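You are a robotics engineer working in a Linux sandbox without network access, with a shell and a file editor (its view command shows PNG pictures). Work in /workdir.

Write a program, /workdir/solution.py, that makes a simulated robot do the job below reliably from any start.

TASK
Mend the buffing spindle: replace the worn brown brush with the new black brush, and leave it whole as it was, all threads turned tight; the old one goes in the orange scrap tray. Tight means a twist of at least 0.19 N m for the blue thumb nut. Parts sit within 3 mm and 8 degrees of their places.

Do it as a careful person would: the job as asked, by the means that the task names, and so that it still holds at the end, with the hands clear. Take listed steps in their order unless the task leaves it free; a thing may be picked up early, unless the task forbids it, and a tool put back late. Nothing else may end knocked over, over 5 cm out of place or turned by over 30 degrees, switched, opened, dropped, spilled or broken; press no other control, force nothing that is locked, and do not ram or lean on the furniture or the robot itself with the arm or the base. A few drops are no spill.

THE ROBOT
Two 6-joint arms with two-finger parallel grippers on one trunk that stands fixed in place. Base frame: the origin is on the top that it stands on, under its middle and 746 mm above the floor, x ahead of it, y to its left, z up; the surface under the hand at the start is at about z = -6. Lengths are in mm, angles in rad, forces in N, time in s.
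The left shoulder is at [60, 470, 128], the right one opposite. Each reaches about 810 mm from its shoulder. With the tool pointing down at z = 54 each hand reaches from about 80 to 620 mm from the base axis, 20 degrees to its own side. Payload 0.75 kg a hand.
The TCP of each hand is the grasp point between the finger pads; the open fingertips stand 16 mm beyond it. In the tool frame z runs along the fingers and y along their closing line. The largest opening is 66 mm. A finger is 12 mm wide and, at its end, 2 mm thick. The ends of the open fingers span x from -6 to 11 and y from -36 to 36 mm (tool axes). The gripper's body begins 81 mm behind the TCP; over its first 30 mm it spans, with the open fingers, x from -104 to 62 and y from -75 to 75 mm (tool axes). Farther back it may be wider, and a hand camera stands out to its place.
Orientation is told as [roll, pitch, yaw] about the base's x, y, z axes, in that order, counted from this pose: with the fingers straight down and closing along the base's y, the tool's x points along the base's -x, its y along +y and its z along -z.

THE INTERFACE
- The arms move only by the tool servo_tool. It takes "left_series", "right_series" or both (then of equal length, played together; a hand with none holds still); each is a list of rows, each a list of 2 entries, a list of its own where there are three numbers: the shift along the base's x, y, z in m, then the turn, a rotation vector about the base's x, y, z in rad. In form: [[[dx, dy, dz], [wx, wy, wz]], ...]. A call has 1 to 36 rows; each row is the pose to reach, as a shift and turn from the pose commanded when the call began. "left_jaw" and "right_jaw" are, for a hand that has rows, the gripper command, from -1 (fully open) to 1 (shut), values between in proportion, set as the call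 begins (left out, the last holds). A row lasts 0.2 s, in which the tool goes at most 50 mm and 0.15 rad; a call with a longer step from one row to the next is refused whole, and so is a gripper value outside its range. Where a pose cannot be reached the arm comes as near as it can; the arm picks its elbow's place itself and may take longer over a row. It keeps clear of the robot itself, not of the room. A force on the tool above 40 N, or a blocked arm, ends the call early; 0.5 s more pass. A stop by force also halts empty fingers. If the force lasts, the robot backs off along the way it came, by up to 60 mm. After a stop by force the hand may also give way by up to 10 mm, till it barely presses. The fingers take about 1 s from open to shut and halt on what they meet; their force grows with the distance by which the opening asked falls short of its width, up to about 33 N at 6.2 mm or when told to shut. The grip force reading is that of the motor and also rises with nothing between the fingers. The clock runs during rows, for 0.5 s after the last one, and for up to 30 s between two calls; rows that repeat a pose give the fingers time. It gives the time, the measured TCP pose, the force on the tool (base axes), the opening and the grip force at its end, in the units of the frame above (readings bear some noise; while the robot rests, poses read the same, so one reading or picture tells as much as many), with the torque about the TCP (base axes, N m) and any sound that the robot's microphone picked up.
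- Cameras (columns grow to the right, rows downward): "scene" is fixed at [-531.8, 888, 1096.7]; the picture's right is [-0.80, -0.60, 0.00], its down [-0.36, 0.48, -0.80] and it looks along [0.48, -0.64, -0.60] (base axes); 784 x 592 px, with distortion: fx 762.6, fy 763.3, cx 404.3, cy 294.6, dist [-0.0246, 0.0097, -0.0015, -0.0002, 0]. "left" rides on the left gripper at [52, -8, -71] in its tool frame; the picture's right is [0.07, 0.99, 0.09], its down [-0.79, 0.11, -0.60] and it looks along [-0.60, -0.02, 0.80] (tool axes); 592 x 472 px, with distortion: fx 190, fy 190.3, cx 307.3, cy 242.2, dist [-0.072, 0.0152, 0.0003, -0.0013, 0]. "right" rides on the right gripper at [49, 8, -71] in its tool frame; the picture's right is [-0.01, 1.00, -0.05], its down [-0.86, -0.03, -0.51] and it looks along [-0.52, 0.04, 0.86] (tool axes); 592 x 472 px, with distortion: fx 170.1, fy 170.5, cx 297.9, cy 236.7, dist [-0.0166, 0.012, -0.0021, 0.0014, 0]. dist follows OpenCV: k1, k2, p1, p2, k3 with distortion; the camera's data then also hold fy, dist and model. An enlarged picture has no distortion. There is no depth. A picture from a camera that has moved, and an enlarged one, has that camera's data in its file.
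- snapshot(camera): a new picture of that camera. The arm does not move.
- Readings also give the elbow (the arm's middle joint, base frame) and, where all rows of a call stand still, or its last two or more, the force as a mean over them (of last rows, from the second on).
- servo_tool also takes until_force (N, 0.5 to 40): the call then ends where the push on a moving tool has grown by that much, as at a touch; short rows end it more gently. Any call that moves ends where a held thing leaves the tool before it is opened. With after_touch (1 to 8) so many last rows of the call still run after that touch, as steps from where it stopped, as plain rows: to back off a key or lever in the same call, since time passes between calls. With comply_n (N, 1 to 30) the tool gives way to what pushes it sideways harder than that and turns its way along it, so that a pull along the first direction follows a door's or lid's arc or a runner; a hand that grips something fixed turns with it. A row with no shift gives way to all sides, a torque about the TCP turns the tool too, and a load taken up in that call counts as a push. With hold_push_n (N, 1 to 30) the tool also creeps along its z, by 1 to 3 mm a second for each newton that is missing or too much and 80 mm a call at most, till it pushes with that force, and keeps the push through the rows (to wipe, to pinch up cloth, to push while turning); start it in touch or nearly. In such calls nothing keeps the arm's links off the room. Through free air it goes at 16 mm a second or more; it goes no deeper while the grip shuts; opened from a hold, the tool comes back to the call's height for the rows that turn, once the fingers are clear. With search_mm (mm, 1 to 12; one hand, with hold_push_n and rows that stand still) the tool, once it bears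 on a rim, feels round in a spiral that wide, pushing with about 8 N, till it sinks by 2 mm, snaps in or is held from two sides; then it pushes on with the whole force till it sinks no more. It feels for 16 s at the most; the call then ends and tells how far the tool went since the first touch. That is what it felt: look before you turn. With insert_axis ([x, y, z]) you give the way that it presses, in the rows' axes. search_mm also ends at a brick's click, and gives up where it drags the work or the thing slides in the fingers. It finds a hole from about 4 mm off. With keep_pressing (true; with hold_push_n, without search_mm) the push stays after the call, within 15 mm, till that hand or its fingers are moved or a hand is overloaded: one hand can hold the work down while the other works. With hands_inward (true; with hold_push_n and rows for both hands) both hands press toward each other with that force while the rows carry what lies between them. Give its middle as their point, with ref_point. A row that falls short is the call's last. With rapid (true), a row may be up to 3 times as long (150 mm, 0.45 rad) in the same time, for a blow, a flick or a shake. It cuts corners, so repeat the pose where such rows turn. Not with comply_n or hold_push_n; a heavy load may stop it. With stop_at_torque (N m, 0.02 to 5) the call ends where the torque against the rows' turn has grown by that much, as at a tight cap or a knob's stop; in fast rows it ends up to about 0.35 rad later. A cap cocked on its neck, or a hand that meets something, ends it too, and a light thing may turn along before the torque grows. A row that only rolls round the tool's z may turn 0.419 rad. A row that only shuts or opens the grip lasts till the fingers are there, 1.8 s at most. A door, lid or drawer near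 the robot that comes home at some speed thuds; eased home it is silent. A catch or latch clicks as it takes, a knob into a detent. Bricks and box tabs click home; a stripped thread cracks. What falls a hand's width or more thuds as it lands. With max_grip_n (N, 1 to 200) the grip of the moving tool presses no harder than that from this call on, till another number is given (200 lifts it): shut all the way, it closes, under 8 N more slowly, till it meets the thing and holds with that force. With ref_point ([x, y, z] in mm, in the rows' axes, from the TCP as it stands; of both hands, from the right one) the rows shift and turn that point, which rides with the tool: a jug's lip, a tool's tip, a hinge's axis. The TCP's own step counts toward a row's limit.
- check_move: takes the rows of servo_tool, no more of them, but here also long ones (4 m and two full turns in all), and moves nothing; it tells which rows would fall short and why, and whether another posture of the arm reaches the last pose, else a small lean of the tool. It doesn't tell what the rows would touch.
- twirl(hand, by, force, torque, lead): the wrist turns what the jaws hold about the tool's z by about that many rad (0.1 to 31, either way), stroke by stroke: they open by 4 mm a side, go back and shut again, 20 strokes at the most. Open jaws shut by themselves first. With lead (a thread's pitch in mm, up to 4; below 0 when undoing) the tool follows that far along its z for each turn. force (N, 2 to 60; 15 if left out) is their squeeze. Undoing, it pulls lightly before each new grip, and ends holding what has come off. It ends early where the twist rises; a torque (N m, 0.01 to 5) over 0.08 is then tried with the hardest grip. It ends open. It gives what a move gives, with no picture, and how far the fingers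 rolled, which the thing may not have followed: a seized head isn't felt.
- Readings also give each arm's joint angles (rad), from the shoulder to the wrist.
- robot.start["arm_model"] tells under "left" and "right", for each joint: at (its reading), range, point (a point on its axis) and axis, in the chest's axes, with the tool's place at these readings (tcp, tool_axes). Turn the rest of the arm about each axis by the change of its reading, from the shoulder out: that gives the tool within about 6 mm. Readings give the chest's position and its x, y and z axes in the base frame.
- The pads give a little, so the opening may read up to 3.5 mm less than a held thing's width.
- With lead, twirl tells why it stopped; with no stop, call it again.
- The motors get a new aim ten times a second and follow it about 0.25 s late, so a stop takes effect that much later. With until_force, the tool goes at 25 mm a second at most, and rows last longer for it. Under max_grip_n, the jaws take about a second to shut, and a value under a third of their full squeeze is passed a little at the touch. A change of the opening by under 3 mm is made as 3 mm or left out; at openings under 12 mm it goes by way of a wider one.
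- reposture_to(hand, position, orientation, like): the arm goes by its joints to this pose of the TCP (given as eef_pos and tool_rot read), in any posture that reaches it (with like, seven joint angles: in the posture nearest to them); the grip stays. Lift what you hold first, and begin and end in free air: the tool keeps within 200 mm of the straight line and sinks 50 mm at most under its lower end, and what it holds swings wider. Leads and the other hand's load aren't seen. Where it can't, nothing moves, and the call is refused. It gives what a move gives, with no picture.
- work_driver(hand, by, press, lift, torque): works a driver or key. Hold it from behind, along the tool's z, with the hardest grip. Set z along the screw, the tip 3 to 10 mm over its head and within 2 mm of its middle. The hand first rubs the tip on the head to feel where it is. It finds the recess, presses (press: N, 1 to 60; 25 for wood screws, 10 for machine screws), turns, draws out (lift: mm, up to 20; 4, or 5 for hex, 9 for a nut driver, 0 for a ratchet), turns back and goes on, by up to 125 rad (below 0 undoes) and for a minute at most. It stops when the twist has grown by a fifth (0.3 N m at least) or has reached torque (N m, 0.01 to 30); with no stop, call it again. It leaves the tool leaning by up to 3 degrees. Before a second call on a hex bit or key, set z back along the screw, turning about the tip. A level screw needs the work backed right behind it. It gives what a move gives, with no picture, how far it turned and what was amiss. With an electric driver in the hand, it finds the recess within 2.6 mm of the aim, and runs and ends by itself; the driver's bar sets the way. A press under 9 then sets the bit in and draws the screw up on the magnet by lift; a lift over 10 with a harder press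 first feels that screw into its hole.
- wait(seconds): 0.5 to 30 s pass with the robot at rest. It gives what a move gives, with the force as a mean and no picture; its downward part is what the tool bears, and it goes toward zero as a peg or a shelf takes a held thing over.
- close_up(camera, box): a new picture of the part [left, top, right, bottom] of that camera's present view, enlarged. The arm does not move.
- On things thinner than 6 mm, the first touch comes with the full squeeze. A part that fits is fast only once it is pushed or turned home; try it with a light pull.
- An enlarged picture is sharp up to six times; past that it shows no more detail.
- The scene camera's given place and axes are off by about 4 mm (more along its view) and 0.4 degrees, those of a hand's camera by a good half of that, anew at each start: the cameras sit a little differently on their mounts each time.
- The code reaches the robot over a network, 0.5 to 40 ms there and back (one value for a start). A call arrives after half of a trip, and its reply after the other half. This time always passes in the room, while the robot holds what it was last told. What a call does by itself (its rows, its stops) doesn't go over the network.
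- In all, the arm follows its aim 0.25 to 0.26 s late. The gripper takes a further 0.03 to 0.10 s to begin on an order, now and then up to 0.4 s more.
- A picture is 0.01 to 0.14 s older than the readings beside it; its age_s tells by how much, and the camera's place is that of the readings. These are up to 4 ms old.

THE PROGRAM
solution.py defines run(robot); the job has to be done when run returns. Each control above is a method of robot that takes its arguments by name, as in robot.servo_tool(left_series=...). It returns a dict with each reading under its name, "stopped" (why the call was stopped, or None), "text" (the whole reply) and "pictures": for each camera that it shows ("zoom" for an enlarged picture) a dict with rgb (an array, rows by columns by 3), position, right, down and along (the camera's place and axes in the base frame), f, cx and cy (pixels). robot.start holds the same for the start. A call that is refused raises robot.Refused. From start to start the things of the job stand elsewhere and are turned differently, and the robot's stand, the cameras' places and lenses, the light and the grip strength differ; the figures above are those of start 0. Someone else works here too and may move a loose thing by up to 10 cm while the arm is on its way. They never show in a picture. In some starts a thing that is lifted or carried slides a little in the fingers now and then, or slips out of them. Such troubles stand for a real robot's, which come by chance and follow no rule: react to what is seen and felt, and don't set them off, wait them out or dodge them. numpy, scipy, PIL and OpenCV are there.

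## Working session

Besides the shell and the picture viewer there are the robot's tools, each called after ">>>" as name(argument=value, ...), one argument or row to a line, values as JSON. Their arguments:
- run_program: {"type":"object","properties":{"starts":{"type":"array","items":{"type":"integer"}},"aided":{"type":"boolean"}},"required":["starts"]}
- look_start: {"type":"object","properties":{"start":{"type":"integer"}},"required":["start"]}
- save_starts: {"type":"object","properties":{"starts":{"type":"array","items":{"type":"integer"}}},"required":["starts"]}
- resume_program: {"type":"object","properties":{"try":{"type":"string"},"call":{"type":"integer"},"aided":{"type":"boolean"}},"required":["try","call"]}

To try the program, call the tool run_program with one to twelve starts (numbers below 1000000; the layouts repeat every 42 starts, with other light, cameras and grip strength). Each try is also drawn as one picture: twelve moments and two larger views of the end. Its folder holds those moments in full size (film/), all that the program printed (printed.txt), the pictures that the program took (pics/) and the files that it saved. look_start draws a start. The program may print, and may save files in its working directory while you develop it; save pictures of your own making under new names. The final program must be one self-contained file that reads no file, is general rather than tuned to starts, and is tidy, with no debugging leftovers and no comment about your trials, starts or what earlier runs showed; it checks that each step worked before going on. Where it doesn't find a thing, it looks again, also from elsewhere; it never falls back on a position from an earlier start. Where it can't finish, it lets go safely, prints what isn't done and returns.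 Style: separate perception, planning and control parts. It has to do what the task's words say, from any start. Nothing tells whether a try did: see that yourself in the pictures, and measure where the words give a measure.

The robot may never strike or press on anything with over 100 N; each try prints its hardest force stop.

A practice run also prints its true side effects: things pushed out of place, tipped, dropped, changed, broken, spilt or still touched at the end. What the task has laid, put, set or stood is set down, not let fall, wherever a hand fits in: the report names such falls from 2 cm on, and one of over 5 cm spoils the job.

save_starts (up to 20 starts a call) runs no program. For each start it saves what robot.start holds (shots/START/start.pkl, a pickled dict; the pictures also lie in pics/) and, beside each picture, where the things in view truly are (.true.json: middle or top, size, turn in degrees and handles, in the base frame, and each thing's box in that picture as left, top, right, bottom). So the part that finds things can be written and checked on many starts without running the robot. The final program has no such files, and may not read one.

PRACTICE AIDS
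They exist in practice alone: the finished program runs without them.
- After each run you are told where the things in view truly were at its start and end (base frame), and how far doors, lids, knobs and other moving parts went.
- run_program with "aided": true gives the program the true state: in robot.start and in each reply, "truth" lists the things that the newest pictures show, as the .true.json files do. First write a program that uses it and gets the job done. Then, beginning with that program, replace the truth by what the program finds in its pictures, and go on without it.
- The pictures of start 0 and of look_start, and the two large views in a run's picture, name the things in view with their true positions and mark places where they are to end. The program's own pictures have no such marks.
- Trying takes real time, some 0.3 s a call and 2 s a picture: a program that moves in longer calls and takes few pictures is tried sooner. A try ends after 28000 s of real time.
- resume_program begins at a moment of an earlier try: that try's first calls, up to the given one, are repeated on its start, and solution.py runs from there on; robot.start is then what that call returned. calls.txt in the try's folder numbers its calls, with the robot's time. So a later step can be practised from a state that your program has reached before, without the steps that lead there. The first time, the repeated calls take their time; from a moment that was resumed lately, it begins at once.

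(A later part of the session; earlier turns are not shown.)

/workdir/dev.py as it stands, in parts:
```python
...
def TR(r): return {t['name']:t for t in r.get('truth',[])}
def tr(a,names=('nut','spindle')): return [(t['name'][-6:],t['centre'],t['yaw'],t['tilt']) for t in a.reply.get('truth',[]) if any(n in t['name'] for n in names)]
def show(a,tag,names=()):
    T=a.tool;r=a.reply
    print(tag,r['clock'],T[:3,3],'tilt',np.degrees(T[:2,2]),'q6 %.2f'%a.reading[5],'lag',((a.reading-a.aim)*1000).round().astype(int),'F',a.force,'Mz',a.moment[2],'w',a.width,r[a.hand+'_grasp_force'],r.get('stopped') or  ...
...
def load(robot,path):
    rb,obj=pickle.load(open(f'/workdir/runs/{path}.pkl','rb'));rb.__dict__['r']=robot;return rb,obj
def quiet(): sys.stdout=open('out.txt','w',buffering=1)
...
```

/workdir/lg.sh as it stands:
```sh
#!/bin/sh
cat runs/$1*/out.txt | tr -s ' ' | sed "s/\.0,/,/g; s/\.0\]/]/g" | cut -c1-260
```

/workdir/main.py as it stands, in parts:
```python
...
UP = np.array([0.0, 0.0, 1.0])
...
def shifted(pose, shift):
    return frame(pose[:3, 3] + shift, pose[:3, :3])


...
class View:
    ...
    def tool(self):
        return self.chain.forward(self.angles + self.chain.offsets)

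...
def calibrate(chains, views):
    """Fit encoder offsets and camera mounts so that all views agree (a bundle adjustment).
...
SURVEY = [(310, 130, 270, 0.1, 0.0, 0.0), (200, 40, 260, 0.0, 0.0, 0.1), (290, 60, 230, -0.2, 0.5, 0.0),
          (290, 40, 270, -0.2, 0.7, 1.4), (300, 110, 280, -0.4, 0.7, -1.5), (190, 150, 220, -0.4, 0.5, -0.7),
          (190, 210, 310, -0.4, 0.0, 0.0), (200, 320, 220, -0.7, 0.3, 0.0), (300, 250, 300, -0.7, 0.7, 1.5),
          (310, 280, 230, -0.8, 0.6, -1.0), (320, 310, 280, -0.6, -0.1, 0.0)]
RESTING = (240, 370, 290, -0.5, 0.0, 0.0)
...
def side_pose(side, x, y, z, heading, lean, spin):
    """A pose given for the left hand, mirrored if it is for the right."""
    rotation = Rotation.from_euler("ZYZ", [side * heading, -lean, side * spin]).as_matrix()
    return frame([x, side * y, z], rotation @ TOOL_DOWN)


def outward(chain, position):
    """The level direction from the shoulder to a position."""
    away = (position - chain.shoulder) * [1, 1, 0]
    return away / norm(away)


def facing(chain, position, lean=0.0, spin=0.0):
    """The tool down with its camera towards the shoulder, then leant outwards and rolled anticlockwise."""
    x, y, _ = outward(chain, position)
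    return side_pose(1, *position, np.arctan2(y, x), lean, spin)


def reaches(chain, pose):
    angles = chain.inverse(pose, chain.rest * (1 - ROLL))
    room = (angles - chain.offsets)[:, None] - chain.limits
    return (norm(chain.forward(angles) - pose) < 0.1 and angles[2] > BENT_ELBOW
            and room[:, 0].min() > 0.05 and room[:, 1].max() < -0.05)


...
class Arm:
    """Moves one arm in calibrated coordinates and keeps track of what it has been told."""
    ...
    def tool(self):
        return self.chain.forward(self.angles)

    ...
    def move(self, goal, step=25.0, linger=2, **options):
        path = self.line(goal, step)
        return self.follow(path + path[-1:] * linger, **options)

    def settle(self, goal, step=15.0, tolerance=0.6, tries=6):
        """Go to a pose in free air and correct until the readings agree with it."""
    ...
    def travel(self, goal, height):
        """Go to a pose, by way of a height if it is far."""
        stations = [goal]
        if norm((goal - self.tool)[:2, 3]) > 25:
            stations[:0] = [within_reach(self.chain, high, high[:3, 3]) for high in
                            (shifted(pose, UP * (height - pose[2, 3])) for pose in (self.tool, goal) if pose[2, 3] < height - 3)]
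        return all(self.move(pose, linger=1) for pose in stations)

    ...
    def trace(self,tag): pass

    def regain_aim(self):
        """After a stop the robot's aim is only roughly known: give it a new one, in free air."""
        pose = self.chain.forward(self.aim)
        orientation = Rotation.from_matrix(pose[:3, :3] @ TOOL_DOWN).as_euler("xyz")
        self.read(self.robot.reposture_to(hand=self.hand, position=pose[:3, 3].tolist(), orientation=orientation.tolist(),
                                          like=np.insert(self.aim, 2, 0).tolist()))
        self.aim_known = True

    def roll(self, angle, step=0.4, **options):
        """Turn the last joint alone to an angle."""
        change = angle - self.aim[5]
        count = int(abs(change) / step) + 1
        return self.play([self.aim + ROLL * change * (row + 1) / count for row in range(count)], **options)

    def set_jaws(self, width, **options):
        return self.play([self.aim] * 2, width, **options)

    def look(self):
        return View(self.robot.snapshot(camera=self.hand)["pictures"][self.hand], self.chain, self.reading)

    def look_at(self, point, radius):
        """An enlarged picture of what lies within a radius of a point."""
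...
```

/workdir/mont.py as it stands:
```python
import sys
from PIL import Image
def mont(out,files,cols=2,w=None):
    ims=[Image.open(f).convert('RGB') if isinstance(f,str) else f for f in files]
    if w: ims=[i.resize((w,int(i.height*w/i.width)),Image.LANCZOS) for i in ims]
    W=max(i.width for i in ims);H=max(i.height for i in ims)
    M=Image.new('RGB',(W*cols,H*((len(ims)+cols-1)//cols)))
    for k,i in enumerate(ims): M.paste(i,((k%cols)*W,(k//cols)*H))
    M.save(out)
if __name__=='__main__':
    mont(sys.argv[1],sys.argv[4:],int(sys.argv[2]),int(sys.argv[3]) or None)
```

View /workdir/v/m.jpg

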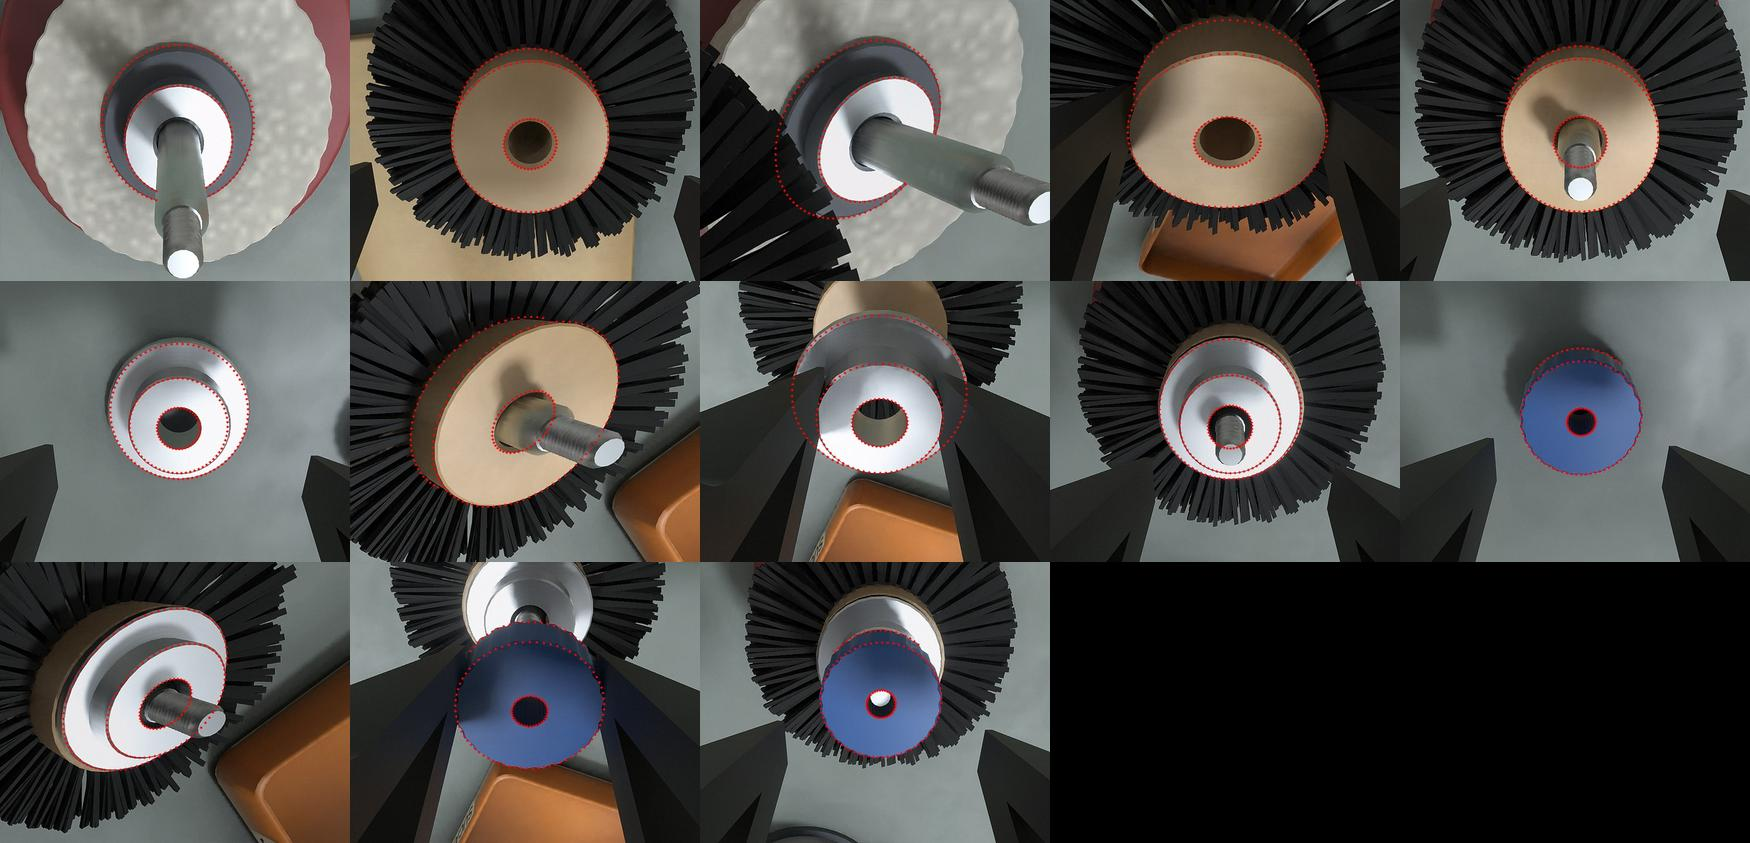

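```bash
cd /workdir && cat > solution.py <<'E'
import sys; sys.path.insert(0,'/workdir')
from dev import *
def run(robot):
    quiet()
    rb,(arms,T,size,top,p,st)=load(robot,'019_start8/nuton');a=arms[0];names=['spindle','nut']
    Arm.trace=lambda s,t:show(s,t,names)
    def brief(t):
        n=tr(a,('nut',));s=tr(a,('spindle',))
        print(t,'q6 %.2f lag %d Mz %.2f'%(a.reading[5],1000*(a.reading[5]-a.aim[5]),a.moment[2]),a.tool[:3,3],a.reply['left_grasp_force'],n and n[0][2],s and s[0][1:3])
    a.set_jaws(48);a.settle(facing(a.chain,p+UP*2))
    for i in range(6):
        a.roll(2.8);a.set_jaws(0,max_grip_n=10);ok=a.roll(-2.8);a.trace('turn');a.set_jaws(48)
    a.roll(2.8);a.set_jaws(0,max_grip_n=10)
    for i in range(14): a.roll(a.aim[5]-0.1);brief('g10')
    a.set_jaws(48);a.roll(2.0);a.set_jaws(0,max_grip_n=25)
    for i in range(8): a.roll(a.aim[5]+0.012);brief('undo')
    for g in (15,20,200):
        a.set_jaws(48);a.roll(2.8);a.set_jaws(0,max_grip_n=g)
        for i in range(7): a.roll(a.aim[5]-(0.05 if i<4 else 0.3));brief(f'g{g}')
        a.trace('end')
    a.set_jaws(48);a.move(shifted(a.tool,UP*80))
E
```

```text
(no output)
```

>>> resume_program(
  try="019_start8",
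  call=363,
  aided=true,
)

```text
start 8: the program ran to its end; ended at 769 s after 88 calls; force stops 0; side effects: none; picture: runs/020_start8/film.png
truly, at the start (base frame, mm): buffing spindle middle [206.0, 41.0, 66.0], turned -144.0 degrees; cotton buffing wheel middle [206.0, 41.0, 38.0], turned -144.0 degrees; new black brush middle [386.0, 269.0, 26.0], turned 23.0 degrees; clamp flange middle [206.0, 41.0, 112.0], turned -144.0 degrees; blue thumb nut middle [206.0, 41.0, 128.0], turned -144.0 degrees; worn brown brush middle [206.0, 41.0, 85.0], turned -144.0 degrees; scrap top [310.0, -179.0, 0.0], turned -92.0 degrees; brush board middle [354.0, 242.0, 7.0], turned -110.0 degrees; orange scrap tray middle [310.0, -179.0, 12.0], turned -92.0 degrees; leaflet middle [569.0, -36.0, 129.0], turned -97.0 degrees; red plug middle [197.0, -444.0, 2.0], turned 28.0 degrees; red lead middle [286.0, -481.0, -1.0]
truly, at the end (base frame, mm): buffing spindle middle [196.0, 46.0, 66.0], turned -160.0 degrees; cotton buffing wheel middle [195.0, 47.0, 38.0], turned -160.0 degrees; steel spacer middle [195.0, 47.0, 58.0], turned -160.0 degrees; new black brush middle [196.0, 47.0, 85.0], turned -31.0 degrees; clamp flange middle [196.0, 47.0, 112.0], turned -164.0 degrees; blue thumb nut middle [196.0, 46.0, 128.0], turned 68.0 degrees; worn brown brush middle [331.0, 135.0, 17.0], turned -124.0 degrees; scrap top [310.0, -179.0, 0.0], turned -92.0 degrees; red plug middle [197.0, -444.0, 2.0], turned 28.0 degrees; orange scrap tray middle [310.0, -179.0, 12.0], turned -92.0 degrees; red lead middle [286.0, -481.0, -1.0]; brush board middle [354.0, 242.0, 7.0], turned -110.0 degrees; red plug middle [224.0, -561.0, 2.0], turned 131.0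 degrees; leaflet middle [569.0, -36.0, 129.0], turned -97.0 degrees
```

```bash
cd /workdir; ./lg.sh 020; head -3 runs/019_start8/calls.txt | cut -c1-200; tail -2 runs/019_start8/calls.txt | cut -c1-200
```

```text
turn 657.5 [206.6 38.2 143.4] tilt [-0.1 0.1] q6 -2.79 lag [ 1 17 14 -2 -4 12] F [ 0.6 -1.6 -0.6] Mz 0.04 w 30.7 7.1 ('pindle', [205, 42, 66], -144, 0) ('mb nut', [205, 42, 133], -72, 0)
turn 667.6 [205.4 37.9 143. ] tilt [-0.2 0.1] q6 -2.79 lag [ 3 18 14 1 -4 11] F [-2.6 3.5 -2.6] Mz 0.02 w 30.7 9.0 ('pindle', [204, 42, 66], -145, 0) ('mb nut', [204, 42, 132], -30, 0)
turn 677.6 [205.6 37.8 143. ] tilt [-0.1 0.1] q6 -2.79 lag [ 3 18 14 -2 -4 12] F [-0.7 0. -1.7] Mz 0.04 w 30.7 9.4 ('pindle', [204, 42, 66], -145, 0) ('mb nut', [204, 42, 131], 15, 0)
turn 687.5 [204.5 37.7 143. ] tilt [-0.1 0.2] q6 -2.79 lag [ 6 18 14 -1 -3 12] F [-0.9 -1.3 -1.6] Mz 0.04 w 30.7 9.4 ('pindle', [203, 42, 66], -147, 0) ('mb nut', [203, 42, 130], 60, 0)
turn 697.4 [205.2 37.2 142.5] tilt [-0.2 0. ] q6 -2.78 lag [ 4 19 14 0 -7 15] F [ 0.4 -4.6 0.4] Mz 0.07 w 30.7 7.8 ('pindle', [203, 42, 66], -147, 0) ('mb nut', [203, 42, 129], 107, 0)
turn 707.3 [205.2 37.4 142.7] tilt [-0.2 0.1] q6 -2.79 lag [ 4 19 13 1 -4 10] F [-0.9 0.5 -1.5] Mz 0.04 w 30.7 8.3 ('pindle', [203, 42, 66], -147, 0) ('mb nut', [203, 42, 128], 152, 0)
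g10 q6 2.71 lag 11 Mz 0.03 [203.3 36.4 144.1] 10.0 149.0 ([203, 42, 66], -147.0)
g10 q6 2.61 lag 5 Mz 0.00 [203.1 36.4 144.1] 9.2 143.0 ([203, 42, 66], -147.0)
g10 q6 2.51 lag 6 Mz 0.03 [203.1 36.6 144.3] 9.8 138.0 ([203, 42, 66], -147.0)
g10 q6 2.41 lag 12 Mz 0.05 [202.9 36.7 144.3] 10.0 132.0 ([203, 42, 66], -147.0)
g10 q6 2.31 lag 7 Mz 0.06 [202.7 36.8 144.3] 9.9 126.0 ([203, 42, 66], -147.0)
g10 q6 2.21 lag 13 Mz 0.06 [202.1 36.6 144. ] 9.0 121.0 ([203, 42, 66], -147.0)
g10 q6 2.11 lag 11 Mz 0.05 [201.9 36.7 144. ] 9.0 115.0 ([203, 42, 66], -147.0)
g10 q6 2.01 lag 8 Mz 0.03 [201.7 36.8 143.9] 9.1 109.0 ([203, 42, 66], -147.0)
g10 q6 1.92 lag 19 Mz 0.17 [201.8 37. 143.8] 9.4 105.0 ([203, 42, 66], -147.0)
g10 q6 1.83 lag 27 Mz 0.20 [201.5 37. 143.7] 10.0 101.0 ([203, 42, 66], -147.0)
g10 q6 1.74 lag 35 Mz 0.25 [200.8 36.8 143.8] 9.8 97.0 ([203, 42, 66], -147.0)
g10 q6 1.63 lag 29 Mz 0.21 [199.8 36.6 143.8] 10.5 95.0 ([203, 42, 66], -147.0)
g10 q6 1.52 lag 18 Mz 0.10 [198.2 36.4 143.8] 10.5 95.0 ([203, 42, 66], -147.0)
g10 q6 1.42 lag 18 Mz 0.15 [196.7 37.2 143.9] 9.1 95.0 ([203, 42, 66], -147.0)
undo q6 2.00 lag -13 Mz -0.11 [205. 39.5 143.7] 22.6 95.0 ([203, 42, 66], -147.0)
undo q6 2.00 lag -23 Mz -0.19 [205. 39.5 143.7] 22.5 95.0 ([203, 42, 66], -147.0)
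undo q6 2.00 lag -33 Mz -0.29 [205. 39.5 143.7] 22.3 95.0 ([203, 42, 66], -147.0)
undo q6 2.02 lag -24 Mz -0.22 [205. 39.5 143.7] 22.5 96.0 ([203, 42, 66], -147.0)
undo q6 2.04 lag -18 Mz -0.25 [205. 39.5 143.7] 22.7 97.0 ([203, 42, 66], -147.0)
undo q6 2.05 lag -22 Mz -0.26 [204.9 39.5 143.7] 22.5 98.0 ([203, 42, 66], -147.0)
undo q6 2.06 lag -26 Mz -0.22 [204.9 39.5 143.7] 22.1 98.0 ([203, 42, 66], -147.0)
undo q6 2.07 lag -27 Mz -0.20 [204.9 39.5 143.7] 22.6 99.0 ([203, 42, 66], -147.0)
g15 q6 2.77 lag 15 Mz 0.10 [203.6 37.1 144.4] 15.3 99.0 ([203, 42, 66], -147.0)
g15 q6 2.72 lag 19 Mz 0.12 [203.5 37.1 144.3] 14.0 99.0 ([203, 42, 66], -147.0)
g15 q6 2.67 lag 18 Mz 0.10 [203.5 37.5 144.3] 12.8 99.0 ([203, 42, 66], -147.0)
g15 q6 2.62 lag 16 Mz 0.15 [203.6 37.5 144.4] 15.6 99.0 ([203, 42, 66], -147.0)
g15 q6 2.35 lag 54 Mz 0.35 [203.4 37.5 144.4] 15.9 87.0 ([203, 42, 66], -147.0)
g15 q6 2.04 lag 37 Mz 0.33 [202.8 37.1 144.7] 16.7 80.0 ([203, 42, 66], -147.0)
g15 q6 1.72 lag 21 Mz 0.17 [197.9 36.4 144.7] 15.2 80.0 ([203, 42, 66], -148.0)
end 744.3 [197.9 36.4 144.7] tilt [-0.7 -0.1] q6 1.72 lag [15 13 15 11 0 21] F [-3.9 2.6 -0.5] Mz 0.17 w 30.0 15.2 ('pindle', [203, 42, 66], -148, 0) ('mb nut', [203, 42, 128], 80, 0)
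g20 q6 2.80 lag 49 Mz 0.46 [204.5 37.5 145. ] 18.2 80.0 ([203, 42, 66], -148.0)
g20 q6 2.75 lag 52 Mz 0.45 [204.4 37. 145. ] 18.7 80.0 ([203, 42, 66], -148.0)
g20 q6 2.71 lag 59 Mz 0.48 [204.1 36.3 145. ] 19.3 79.0 ([203, 42, 66], -148.0)
g20 q6 2.62 lag 17 Mz 0.05 [202.7 35.8 144.9] 19.6 79.0 ([203, 43, 66], -149.0)
g20 q6 2.33 lag 31 Mz 0.23 [198.7 33.7 144.8] 17.1 77.0 ([202, 44, 66], -150.0)
g20 q6 2.01 lag 0 Mz 0.00 [191.9 31.9 146. ] 10.4 74.0 ([203, 47, 66], -153.0)
g20 q6 1.71 lag 3 Mz -0.01 [187.1 31.8 146.3] 25.6 74.0 ([203, 47, 66], -154.0)
end 755.7 [187.1 31.8 146.3] tilt [-1.4 -0.5] q6 1.71 lag [7 0 0 7 7 4] F [ 0. -5.8 3.2] Mz -0.01 w 0.0 25.6 ('pindle', [203, 47, 66], -154, 0) ('mb nut', [203, 47, 128], 74, 0)
g200 q6 2.76 lag 8 Mz -0.04 [198.4 34.4 146.5] 33.5 71.0 ([198, 46, 66], -158.0)
g200 q6 2.72 lag 17 Mz 0.07 [196.4 33.9 146.3] 33.0 70.0 ([197, 46, 66], -159.0)
g200 q6 2.66 lag 13 Mz 0.06 [195.7 33.2 146.4] 33.1 70.0 ([197, 46, 66], -159.0)
g200 q6 2.63 lag 30 Mz 0.16 [195. 33. 146.1] 33.0 69.0 ([197, 46, 66], -159.0)
g200 q6 2.30 lag 0 Mz 0.01 [186.9 26.9 148.3] 22.4 68.0 ([196, 46, 66], -160.0)
g200 q6 2.01 lag 3 Mz -0.01 [186.9 27. 148.3] 22.5 68.0 ([196, 46, 66], -160.0)
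g200 q6 1.70 lag -6 Mz 0.04 [186.7 27. 148.4] 23.0 68.0 ([196, 46, 66], -160.0)
end 765.5 [186.7 27. 148.4] tilt [-1.2 -1.6] q6 1.70 lag [-4 1 -1 10 3 -7] F [ 0.6 -3.7 2.3] Mz 0.04 w 0.0 23.0 ('pindle', [196, 46, 66], -160, 0) ('mb nut', [196, 46, 128], 68, 0)
1 2.8 s servo_tool
2 4.3 s servo_tool
3 4.3 s snapshot
393 708.7 s servo_tool
394 709.8 s servo_tool
```

```bash
cd /workdir && cat > solution.py <<'E'
import sys; sys.path.insert(0,'/workdir')
from dev import *
def run(robot):
    quiet();T=TR(robot.start)
    class C(Counted):
        def snapshot(s,**a):
            s.n+=1;r=s.r.snapshot(**a);T.update(TR(r));return r
    rb=C(robot);arms=[Arm(rb,h) for h in('left','right')];views=[]
    for a in arms: show(a,'start');a.regain_aim();show(a,'regain')
    arms[1].move(side_pose(-1,*RESTING))
    for a in arms:
        for p in SURVEY:
            a.move(side_pose(a.side,*p),35,linger=3);views.append(a.look())
        a.move(side_pose(a.side,*RESTING),35);show(a,'rest')
    print(calibrate([a.chain for a in arms],views)*1000)
    e,cov,cnt=calibrate.dbg;k=np.r_[[1000]*6,1,1,1,[1000]*3];print(e[:24].reshape(2,12)*k,cnt)
    a=arms[0];p=np.array(T['new black brush']['centre'])+UP*21;V=[]
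    a.travel(facing(a.chain,p+UP*60),200);a.move(facing(a.chain,p+UP*60))
    for q in (1.5,-1.5): a.roll(q);V.append(a.look_at(p,42));show(a,'look',('spindle',))
    a.roll(0);a.travel(side_pose(1,*RESTING),200)
    a=arms[1];p=np.array(T['orange scrap tray']['centre']);g=facing(a.chain,p*[1,1,0]-85*outward(a.chain,p)+UP*260);print(reaches(a.chain,g));a.move(g,linger=3);V.append(a.look());show(a,'tray')
    pickle.dump((views,V,T),open('survey.pkl','wb'))
E
```

```text
(no output)
```

>>> run_program(
  starts=[14,32,41,39,7,38,6,12,25,0,10,16],
  aided=true,
)

```text
start 14: the program ran to its end; ended at 126 s after 63 calls; force stops 0; side effects: none; picture: runs/021_start14/film.png
truly, at the start (base frame, mm): buffing spindle middle [367.0, 66.0, 68.0], turned -125.0 degrees; cotton buffing wheel middle [367.0, 66.0, 40.0], turned -125.0 degrees; steel spacer middle [367.0, 66.0, 60.0], turned -125.0 degrees; new black brush middle [375.0, 348.0, 23.0], turned -44.0 degrees; clamp flange middle [367.0, 66.0, 115.0], turned -125.0 degrees; blue thumb nut middle [367.0, 66.0, 131.0], turned -125.0 degrees; worn brown brush middle [367.0, 66.0, 87.0], turned -125.0 degrees; scrap top [343.0, -122.0, 1.0], turned -78.0 degrees; brush board middle [327.0, 257.0, 8.0], turned -64.0 degrees; orange scrap tray middle [343.0, -122.0, 11.0], turned -78.0 degrees; leaflet middle [581.0, 123.0, 130.0], turned -86.0 degrees; red lead middle [308.0, -437.0, 2.0]
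truly, at the end (base frame, mm): buffing spindle middle [367.0, 66.0, 68.0], turned -125.0 degrees; cotton buffing wheel middle [367.0, 66.0, 40.0], turned -125.0 degrees; steel spacer middle [367.0, 66.0, 60.0], turned -125.0 degrees; new black brush middle [375.0, 348.0, 23.0], turned -44.0 degrees; clamp flange middle [367.0, 66.0, 115.0], turned -125.0 degrees; blue thumb nut middle [367.0, 66.0, 131.0], turned -125.0 degrees; worn brown brush middle [367.0, 66.0, 87.0], turned -125.0 degrees; scrap top [343.0, -122.0, 1.0], turned -78.0 degrees; orange scrap tray middle [343.0, -122.0, 11.0], turned -78.0 degrees; brush board middle [327.0, 257.0, 8.0], turned -64.0 degrees; red lead middle [308.0, -437.0, 2.0]; white lead middle [294.0, 560.0, 0.0]; white plug middle [206.0, 595.0, 3.0], turned 69.0 degrees; white plug middle [235.0, 644.0, 3.0], turned 62.0 degrees

start 32: the program ran to its end; ended at 127 s after 63 calls; force stops 0; side effects: none; picture: runs/021_start32/film.png
truly, at the start (base frame, mm): buffing spindle middle [362.0, -33.0, 68.0], turned -88.0 degrees; cotton buffing wheel middle [362.0, -33.0, 40.0], turned -88.0 degrees; steel spacer middle [362.0, -33.0, 60.0], turned -88.0 degrees; new black brush middle [427.0, 138.0, 25.0], turned -176.0 degrees; clamp flange middle [362.0, -33.0, 114.0], turned -88.0 degrees; blue thumb nut middle [362.0, -33.0, 131.0], turned -160.0 degrees; worn brown brush middle [362.0, -33.0, 87.0], turned -88.0 degrees; scrap top [323.0, -277.0, 2.0], turned -82.0 degrees; orange scrap tray middle [323.0, -277.0, 13.0], turned -82.0 degrees; brush board middle [359.0, 183.0, 9.0], turned -99.0 degrees; leaflet middle [602.0, 42.0, 131.0], turned -93.0 degrees; red plug middle [185.0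, -516.0, 4.0], turned -157.0 degrees; red lead middle [266.0, -571.0, 1.0]; white plug middle [323.0, 473.0, 4.0], turned -44.0 degrees
truly, at the end (base frame, mm): buffing spindle middle [362.0, -33.0, 68.0], turned -88.0 degrees; cotton buffing wheel middle [362.0, -33.0, 40.0], turned -88.0 degrees; steel spacer middle [362.0, -33.0, 60.0], turned -88.0 degrees; new black brush middle [427.0, 138.0, 25.0], turned -176.0 degrees; clamp flange middle [362.0, -33.0, 114.0], turned -88.0 degrees; blue thumb nut middle [362.0, -33.0, 131.0], turned -160.0 degrees; worn brown brush middle [362.0, -33.0, 87.0], turned -88.0 degrees; scrap top [323.0, -277.0, 2.0], turned -82.0 degrees; orange scrap tray middle [323.0, -277.0, 13.0], turned -82.0 degrees; red plug middle [185.0, -516.0, 4.0], turned -157.0 degrees; white plug middle [323.0, 473.0, 4.0], turned -44.0 degrees; red lead middle [266.0, -571.0, 1.0]; white plug middle [253.0, 559.0, 4.0], turned -77.0 degrees; red plug middle [165.0, -580.0, 4.0], turned -103.0 degrees; brush board middle [359.0, 183.0, 9.0], turned -99.0 degrees; white lead middle [363.0, 568.0, 1.0]

start 41: the program ran to its end; ended at 126 s after 63 calls; force stops 0; side effects: none; picture: runs/021_start41/film.png
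truly, at the start (base frame, mm): buffing spindle middle [368.0, 54.0, 67.0], turned -104.0 degrees; cotton buffing wheel middle [368.0, 54.0, 39.0], turned -104.0 degrees; steel spacer middle [368.0, 54.0, 59.0], turned -104.0 degrees; new black brush middle [231.0, 247.0, 23.0], turned 161.0 degrees; clamp flange middle [368.0, 54.0, 113.0], turned -104.0 degrees; blue thumb nut middle [368.0, 54.0, 130.0], turned 40.0 degrees; worn brown brush middle [368.0, 54.0, 85.0], turned -104.0 degrees; scrap top [330.0, -178.0, 2.0], turned -107.0 degrees; orange scrap tray middle [330.0, -178.0, 13.0], turned -107.0 degrees; brush board middle [306.0, 284.0, 8.0], turned -86.0 degrees; leaflet middle [570.0, 60.0, 130.0], turned -88.0 degrees; red plug middle [245.0, -429.0, 3.0], turned -76.0 degrees; red lead middle [339.0, -447.0, 0.0]; red plug middle [254.0, -506.0, 3.0], turned -70.0 degrees
truly, at the end (base frame, mm): buffing spindle middle [368.0, 54.0, 67.0], turned -104.0 degrees; cotton buffing wheel middle [368.0, 54.0, 39.0], turned -104.0 degrees; steel spacer middle [368.0, 54.0, 59.0], turned -104.0 degrees; new black brush middle [231.0, 247.0, 23.0], turned 161.0 degrees; clamp flange middle [368.0, 54.0, 113.0], turned -104.0 degrees; blue thumb nut middle [368.0, 54.0, 130.0], turned 40.0 degrees; worn brown brush middle [368.0, 54.0, 85.0], turned -104.0 degrees; scrap top [330.0, -178.0, 2.0], turned -107.0 degrees; orange scrap tray middle [330.0, -178.0, 13.0], turned -107.0 degrees; brush board middle [306.0, 284.0, 8.0], turned -86.0 degrees; red lead middle [339.0, -447.0, 0.0]; white plug middle [211.0, 645.0, 3.0], turned -61.0 degrees; white plug middle [182.0, 664.0, 4.0], turned -55.0 degrees

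start 39: the program ran to its end; ended at 127 s after 63 calls; force stops 0; side effects: none; picture: runs/021_start39/film.png
truly, at the start (base frame, mm): buffing spindle middle [384.0, 1.0, 69.0], turned -125.0 degrees; cotton buffing wheel middle [384.0, 1.0, 41.0], turned -125.0 degrees; steel spacer middle [384.0, 1.0, 60.0], turned -125.0 degrees; new black brush middle [357.0, 185.0, 29.0], turned -73.0 degrees; clamp flange middle [384.0, 1.0, 115.0], turned -125.0 degrees; blue thumb nut middle [384.0, 1.0, 132.0], turned 150.0 degrees; worn brown brush middle [384.0, 1.0, 87.0], turned -125.0 degrees; scrap top [348.0, -224.0, 4.0], turned -79.0 degrees; brush board middle [391.0, 171.0, 10.0], turned -88.0 degrees; orange scrap tray middle [348.0, -224.0, 15.0], turned -79.0 degrees; leaflet middle [614.0, 145.0, 132.0], turned -90.0 degrees
truly, at the end (base frame, mm): buffing spindle middle [384.0, 1.0, 69.0], turned -125.0 degrees; cotton buffing wheel middle [384.0, 1.0, 41.0], turned -125.0 degrees; steel spacer middle [384.0, 1.0, 60.0], turned -125.0 degrees; new black brush middle [357.0, 185.0, 29.0], turned -73.0 degrees; clamp flange middle [384.0, 1.0, 115.0], turned -125.0 degrees; blue thumb nut middle [384.0, 1.0, 132.0], turned 150.0 degrees; worn brown brush middle [384.0, 1.0, 87.0], turned -125.0 degrees; scrap top [348.0, -224.0, 4.0], turned -79.0 degrees; orange scrap tray middle [348.0, -224.0, 15.0], turned -79.0 degrees; white plug middle [245.0, 535.0, 5.0], turned -100.0 degrees; red plug middle [324.0, -524.0, 5.0], turned 90.0 degrees; white plug middle [244.0, 575.0, 5.0], turned 147.0 degrees; white lead middle [339.0, 557.0, 2.0]; red plug middle [293.0, -553.0, 5.0], turned -122.0 degrees; brush board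 middle [391.0, 171.0, 10.0], turned -88.0 degrees; red lead middle [398.0, -561.0, 2.0]

start 7: the program ran to its end; ended at 127 s after 63 calls; force stops 0; side effects: none; picture: runs/021_start7/film.png
truly, at the start (base frame, mm): buffing spindle middle [374.0, 108.0, 70.0], turned -93.0 degrees; cotton buffing wheel middle [374.0, 108.0, 42.0], turned -93.0 degrees; steel spacer middle [374.0, 108.0, 61.0], turned -93.0 degrees; new black brush middle [319.0, 312.0, 30.0], turned -164.0 degrees; clamp flange middle [374.0, 108.0, 117.0], turned -93.0 degrees; blue thumb nut middle [374.0, 108.0, 132.0], turned -93.0 degrees; worn brown brush middle [374.0, 108.0, 88.0], turned -93.0 degrees; scrap top [393.0, -67.0, 4.0], turned -82.0 degrees; orange scrap tray middle [393.0, -67.0, 16.0], turned -82.0 degrees; brush board middle [346.0, 303.0, 10.0], turned -74.0 degrees; leaflet middle [588.0, 127.0, 132.0], turned -83.0 degrees; red lead middle [371.0, -393.0, 2.0]; red plug middle [309.0, -415.0, 7.0], turned 172.0 degrees; red plug middle [266.0, -422.0, 5.0], turned -142.0 degrees
truly, at the end (base frame, mm): buffing spindle middle [374.0, 108.0, 70.0], turned -93.0 degrees; cotton buffing wheel middle [374.0, 108.0, 42.0], turned -93.0 degrees; steel spacer middle [374.0, 108.0, 61.0], turned -93.0 degrees; new black brush middle [319.0, 312.0, 30.0], turned -164.0 degrees; clamp flange middle [374.0, 108.0, 117.0], turned -93.0 degrees; blue thumb nut middle [374.0, 108.0, 132.0], turned -93.0 degrees; worn brown brush middle [374.0, 108.0, 88.0], turned -93.0 degrees; scrap top [393.0, -67.0, 4.0], turned -82.0 degrees; orange scrap tray middle [393.0, -67.0, 16.0], turned -82.0 degrees; brush board middle [346.0, 303.0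, 10.0], turned -74.0 degrees; red lead middle [371.0, -393.0, 2.0]; white plug middle [147.0, 603.0, 5.0], turned -62.0 degrees; leaflet middle [588.0, 127.0, 132.0], turned -83.0 degrees; white lead middle [231.0, 653.0, 2.0]; white plug middle [133.0, 663.0, 5.0], turned 133.0 degrees

start 38: the program ran to its end; ended at 129 s after 63 calls; force stops 0; side effects: none; picture: runs/021_start38/film.png
truly, at the start (base frame, mm): buffing spindle middle [334.0, -107.0, 65.0], turned -65.0 degrees; cotton buffing wheel middle [334.0, -107.0, 37.0], turned -65.0 degrees; new black brush middle [349.0, 36.0, 25.0], turned 176.0 degrees; clamp flange middle [334.0, -107.0, 112.0], turned -65.0 degrees; blue thumb nut middle [334.0, -107.0, 128.0], turned -37.0 degrees; worn brown brush middle [334.0, -107.0, 84.0], turned -65.0 degrees; scrap top [268.0, -354.0, -1.0], turned -118.0 degrees; white lead middle [339.0, 407.0, -2.0]; orange scrap tray middle [268.0, -354.0, 10.0], turned -118.0 degrees; white plug middle [259.0, 477.0, 1.0], turned 70.0 degrees; white plug middle [242.0, 398.0, 1.0], turned 75.0 degrees; leaflet middle [552.0, -130.0, 128.0], turned -91.0 degrees; red plug middle [161.0, -577.0, 1.0], turned 72.0 degrees
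truly, at the end (base frame, mm): buffing spindle middle [334.0, -107.0, 65.0], turned -65.0 degrees; cotton buffing wheel middle [334.0, -107.0, 37.0], turned -65.0 degrees; new black brush middle [349.0, 36.0, 25.0], turned 176.0 degrees; clamp flange middle [334.0, -107.0, 112.0], turned -65.0 degrees; blue thumb nut middle [334.0, -107.0, 128.0], turned -37.0 degrees; worn brown brush middle [334.0, -107.0, 84.0], turned -65.0 degrees; scrap top [268.0, -354.0, -1.0], turned -118.0 degrees; orange scrap tray middle [268.0, -354.0, 10.0], turned -118.0 degrees; white plug middle [242.0, 398.0, 1.0], turned 75.0 degrees; white plug middle [259.0, 477.0, 1.0], turned 70.0 degrees; white lead middle [339.0, 407.0, -2.0]; red plug middle [161.0, -577.0, 1.0], turned 72.0 degrees; red lead middle [249.0, -648.0, -2.0]; red plug middle [158.0, -682.0, 1.0], turned 77.0 degrees; brush board middle [354.0, 97.0, 6.0], turned -102.0 degrees

start 6: the program ran to its end; ended at 126 s after 63 calls; force stops 0; side effects: none; picture: runs/021_start6/film.png
truly, at the start (base frame, mm): buffing spindle middle [215.0, 85.0, 67.0], turned -80.0 degrees; cotton buffing wheel middle [215.0, 85.0, 39.0], turned -80.0 degrees; steel spacer middle [215.0, 85.0, 58.0], turned -80.0 degrees; new black brush middle [309.0, 337.0, 27.0], turned 72.0 degrees; clamp flange middle [215.0, 85.0, 113.0], turned -80.0 degrees; blue thumb nut middle [215.0, 85.0, 129.0], turned 18.0 degrees; worn brown brush middle [215.0, 85.0, 85.0], turned -80.0 degrees; scrap top [322.0, -136.0, 1.0], turned -82.0 degrees; orange scrap tray middle [322.0, -136.0, 12.0], turned -82.0 degrees; brush board middle [280.0, 356.0, 8.0], turned -94.0 degrees; leaflet middle [534.0, 167.0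, 130.0], turned -89.0 degrees; red lead middle [276.0, -364.0, 0.0]
truly, at the end (base frame, mm): buffing spindle middle [215.0, 85.0, 67.0], turned -80.0 degrees; cotton buffing wheel middle [215.0, 85.0, 39.0], turned -80.0 degrees; steel spacer middle [215.0, 85.0, 58.0], turned -80.0 degrees; new black brush middle [309.0, 337.0, 27.0], turned 72.0 degrees; clamp flange middle [215.0, 85.0, 113.0], turned -80.0 degrees; blue thumb nut middle [215.0, 85.0, 129.0], turned 18.0 degrees; worn brown brush middle [215.0, 85.0, 85.0], turned -80.0 degrees; scrap top [322.0, -136.0, 1.0], turned -82.0 degrees; orange scrap tray middle [322.0, -136.0, 12.0], turned -82.0 degrees; brush board middle [280.0, 356.0, 8.0], turned -94.0 degrees; red lead middle [276.0, -364.0, 0.0]; red plug middle [293.0, -455.0, 3.0], turned -34.0 degrees; white plug middle [139.0, 576.0, 3.0], turned -46.0 degrees; leaflet middle [534.0, 167.0, 130.0], turned -89.0 degrees; white lead middle [192.0, 670.0, 0.0]; white plug middle [91.0, 662.0, 3.0], turned -75.0 degrees

start 12: the program ran to its end; ended at 128 s after 63 calls; force stops 0; side effects: none; picture: runs/021_start12/film.png
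truly, at the start (base frame, mm): buffing spindle middle [311.0, -75.0, 64.0], turned -99.0 degrees; cotton buffing wheel middle [311.0, -75.0, 34.0], turned -99.0 degrees; new black brush middle [443.0, 217.0, 22.0], turned 86.0 degrees; clamp flange middle [311.0, -75.0, 113.0], turned -99.0 degrees; blue thumb nut middle [311.0, -75.0, 130.0], turned 179.0 degrees; worn brown brush middle [311.0, -75.0, 83.0], turned -99.0 degrees; scrap top [344.0, -304.0, -6.0], turned -80.0 degrees; white plug middle [313.0, 490.0, -4.0], turned 121.0 degrees; white plug middle [278.0, 539.0, -4.0], turned 94.0 degrees; orange scrap tray middle [344.0, -304.0, 5.0], turned -80.0 degrees; white lead middle [379.0, 550.0, -8.0]; red lead middle [291.0, -550.0, -8.0]
truly, at the end (base frame, mm): buffing spindle middle [311.0, -75.0, 64.0], turned -99.0 degrees; cotton buffing wheel middle [311.0, -75.0, 34.0], turned -99.0 degrees; new black brush middle [443.0, 217.0, 22.0], turned 86.0 degrees; clamp flange middle [311.0, -75.0, 113.0], turned -99.0 degrees; blue thumb nut middle [311.0, -75.0, 130.0], turned 179.0 degrees; worn brown brush middle [311.0, -75.0, 83.0], turned -99.0 degrees; scrap top [344.0, -304.0, -6.0], turned -80.0 degrees; orange scrap tray middle [344.0, -304.0, 5.0], turned -80.0 degrees; red lead middle [291.0, -550.0, -8.0]; white plug middle [313.0, 490.0, -4.0], turned 121.0 degrees; red plug middle [177.0, -557.0, -4.0], turned 154.0 degrees; white plug middle [278.0, 539.0, -4.0], turned 94.0 degrees; white lead middle [379.0, 550.0, -8.0]; red plug middle [258.0, -639.0, -4.0], turned 111.0 degrees; brush board middle [411.0, 158.0, 1.0], turned -98.0 degrees

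start 25: the program ran to its end; ended at 127 s after 63 calls; force stops 0; side effects: none; picture: runs/021_start25/film.png
truly, at the start (base frame, mm): buffing spindle middle [329.0, -65.0, 69.0], turned -74.0 degrees; cotton buffing wheel middle [329.0, -65.0, 40.0], turned -74.0 degrees; steel spacer middle [329.0, -65.0, 60.0], turned -74.0 degrees; new black brush middle [361.0, 119.0, 27.0], turned -19.0 degrees; clamp flange middle [329.0, -65.0, 118.0], turned -74.0 degrees; blue thumb nut middle [329.0, -65.0, 135.0], turned 146.0 degrees; worn brown brush middle [329.0, -65.0, 89.0], turned -74.0 degrees; scrap top [368.0, -252.0, -1.0], turned -101.0 degrees; orange scrap tray middle [368.0, -252.0, 10.0], turned -101.0 degrees; brush board middle [322.0, 146.0, 7.0], turned -104.0 degrees; leaflet middle [579.0, -128.0, 128.0], turned -85.0 degrees; red plug middle [210.0, -505.0, 1.0], turned 159.0 degrees; red lead middle [276.0, -583.0, -2.0]; red plug middle [169.0, -610.0, 1.0], turned -92.0 degrees
truly, at the end (base frame, mm): buffing spindle middle [329.0, -65.0, 69.0], turned -74.0 degrees; cotton buffing wheel middle [329.0, -65.0, 40.0], turned -74.0 degrees; steel spacer middle [329.0, -65.0, 60.0], turned -74.0 degrees; new black brush middle [361.0, 119.0, 27.0], turned -19.0 degrees; clamp flange middle [329.0, -65.0, 118.0], turned -74.0 degrees; blue thumb nut middle [329.0, -65.0, 135.0], turned 146.0 degrees; worn brown brush middle [329.0, -65.0, 89.0], turned -74.0 degrees; scrap top [368.0, -252.0, -1.0], turned -101.0 degrees; orange scrap tray middle [368.0, -252.0, 10.0], turned -101.0 degrees; red plug middle [210.0, -505.0, 1.0], turned 159.0 degrees; white plug middle [213.0, 499.0, 1.0], turned -106.0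 degrees; white lead middle [320.0, 499.0, -2.0]; white plug middle [252.0, 563.0, 1.0], turned -119.0 degrees; leaflet middle [579.0, -128.0, 128.0], turned -85.0 degrees; red lead middle [276.0, -583.0, -2.0]; brush board middle [322.0, 146.0, 7.0], turned -104.0 degrees

start 0: the program ran to its end; ended at 128 s after 63 calls; force stops 0; side effects: none; picture: runs/021_start0/film.png
truly, at the start (base frame, mm): buffing spindle middle [387.0, -50.0, 65.0], turned -119.0 degrees; cotton buffing wheel middle [387.0, -50.0, 36.0], turned -119.0 degrees; new black brush middle [317.0, 126.0, 24.0], turned -168.0 degrees; clamp flange middle [387.0, -50.0, 112.0], turned -119.0 degrees; blue thumb nut middle [387.0, -50.0, 127.0], turned -119.0 degrees; worn brown brush middle [387.0, -50.0, 83.0], turned -119.0 degrees; scrap top [284.0, -303.0, -2.0], turned -76.0 degrees; brush board middle [340.0, 142.0, 5.0], turned -102.0 degrees; orange scrap tray middle [284.0, -303.0, 9.0], turned -76.0 degrees; leaflet middle [566.0, -158.0, 126.0], turned -94.0 degrees
truly, at the end (base frame, mm): buffing spindle middle [387.0, -50.0, 65.0], turned -119.0 degrees; cotton buffing wheel middle [387.0, -50.0, 36.0], turned -119.0 degrees; new black brush middle [317.0, 126.0, 24.0], turned -168.0 degrees; clamp flange middle [387.0, -50.0, 112.0], turned -119.0 degrees; blue thumb nut middle [387.0, -50.0, 127.0], turned -119.0 degrees; worn brown brush middle [387.0, -50.0, 83.0], turned -119.0 degrees; scrap top [284.0, -303.0, -2.0], turned -76.0 degrees; orange scrap tray middle [284.0, -303.0, 9.0], turned -76.0 degrees; white plug middle [292.0, 464.0, 0.0], turned 103.0 degrees; red plug middle [182.0, -544.0, 0.0], turned 49.0 degrees;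 white plug middle [213.0, 511.0, 0.0], turned 107.0 degrees; white lead middle [319.0, 531.0, -2.0]; red plug middle [152.0, -592.0, 0.0], turned -125.0 degrees; red lead middle [247.0, -616.0, -4.0]; brush board middle [340.0, 142.0, 5.0], turned -102.0 degrees; leaflet middle [566.0, -158.0, 126.0], turned -94.0 degrees

start 10: the program ran to its end; ended at 126 s after 63 calls; force stops 0; side effects: none; picture: runs/021_start10/film.png
truly, at the start (base frame, mm): buffing spindle middle [299.0, 124.0, 64.0], turned -99.0 degrees; cotton buffing wheel middle [299.0, 124.0, 36.0], turned -99.0 degrees; steel spacer middle [299.0, 124.0, 56.0], turned -99.0 degrees; new black brush middle [391.0, 270.0, 24.0], turned 174.0 degrees; clamp flange middle [299.0, 124.0, 110.0], turned -99.0 degrees; blue thumb nut middle [299.0, 124.0, 128.0], turned -118.0 degrees; worn brown brush middle [299.0, 124.0, 83.0], turned -99.0 degrees; scrap top [335.0, -124.0, -1.0], turned -98.0 degrees; orange scrap tray middle [335.0, -124.0, 9.0], turned -98.0 degrees; brush board middle [366.0, 321.0, 5.0], turned -98.0 degrees; leaflet middle [612.0, -9.0, 127.0], turned -84.0 degrees; white plug middle [284.0, 636.0, 0.0], turned 97.0 degrees; white lead middle [319.0, 698.0, -4.0]; red plug middle [260.0, -409.0, 1.0], turned 89.0 degrees
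truly, at the end (base frame, mm): buffing spindle middle [299.0, 124.0, 64.0], turned -99.0 degrees; cotton buffing wheel middle [299.0, 124.0, 36.0], turned -99.0 degrees; steel spacer middle [299.0, 124.0, 56.0], turned -99.0 degrees; new black brush middle [391.0, 270.0, 24.0], turned 174.0 degrees; clamp flange middle [299.0, 124.0, 110.0], turned -99.0 degrees; blue thumb nut middle [299.0, 124.0, 128.0], turned -118.0 degrees; worn brown brush middle [299.0, 124.0, 83.0], turned -99.0 degrees; scrap top [335.0, -124.0, -1.0], turned -98.0 degrees; orange scrap tray middle [335.0, -124.0, 9.0], turned -98.0 degrees; brush board middle [366.0, 321.0, 5.0], turned -98.0 degrees; red plug middle [260.0, -409.0, 1.0], turned 89.0 degrees; red lead middle [345.0, -448.0, -3.0]; red plug middle [245.0, -482.0, 1.0], turned -84.0 degrees; leaflet middle [612.0, -9.0, 127.0], turned -84.0 degrees; white plug middle [220.0, 650.0, 0.0], turned 117.0 degrees

start 16: the program ran to its end; ended at 126 s after 63 calls; force stops 0; side effects: none; picture: runs/021_start16/film.png
truly, at the start (base frame, mm): buffing spindle middle [258.0, 52.0, 65.0], turned -121.0 degrees; cotton buffing wheel middle [258.0, 52.0, 37.0], turned -121.0 degrees; new black brush middle [402.0, 251.0, 25.0], turned 95.0 degrees; clamp flange middle [258.0, 52.0, 111.0], turned -121.0 degrees; blue thumb nut middle [258.0, 52.0, 127.0], turned 65.0 degrees; worn brown brush middle [258.0, 52.0, 83.0], turned -121.0 degrees; scrap top [279.0, -165.0, -1.0], turned -95.0 degrees; orange scrap tray middle [279.0, -165.0, 9.0], turned -95.0 degrees; brush board middle [355.0, 286.0, 6.0], turned -105.0 degrees; leaflet middle [568.0, 63.0, 128.0], turned -92.0 degrees; red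 plug middle [182.0, -399.0, 1.0], turned 87.0 degrees; red lead middle [278.0, -445.0, -3.0]; red plug middle [192.0, -486.0, 1.0], turned 94.0 degrees
truly, at the end (base frame, mm): buffing spindle middle [258.0, 52.0, 65.0], turned -121.0 degrees; cotton buffing wheel middle [258.0, 52.0, 37.0], turned -121.0 degrees; new black brush middle [402.0, 251.0, 25.0], turned 95.0 degrees; clamp flange middle [258.0, 52.0, 111.0], turned -121.0 degrees; blue thumb nut middle [258.0, 52.0, 127.0], turned 65.0 degrees; worn brown brush middle [258.0, 52.0, 83.0], turned -121.0 degrees; scrap top [279.0, -165.0, -1.0], turned -95.0 degrees; orange scrap tray middle [279.0, -165.0, 9.0], turned -95.0 degrees; red plug middle [182.0, -399.0, 1.0], turned 87.0 degrees; brush board middle [355.0, 286.0, 6.0], turned -105.0 degrees; red lead middle [278.0, -445.0, -3.0]; white plug middle [220.0, 585.0, 1.0], turned -115.0 degrees; white lead middle [318.0, 578.0, -3.0]; white plug middle [235.0, 617.0, 1.0], turned -107.0 degrees
```

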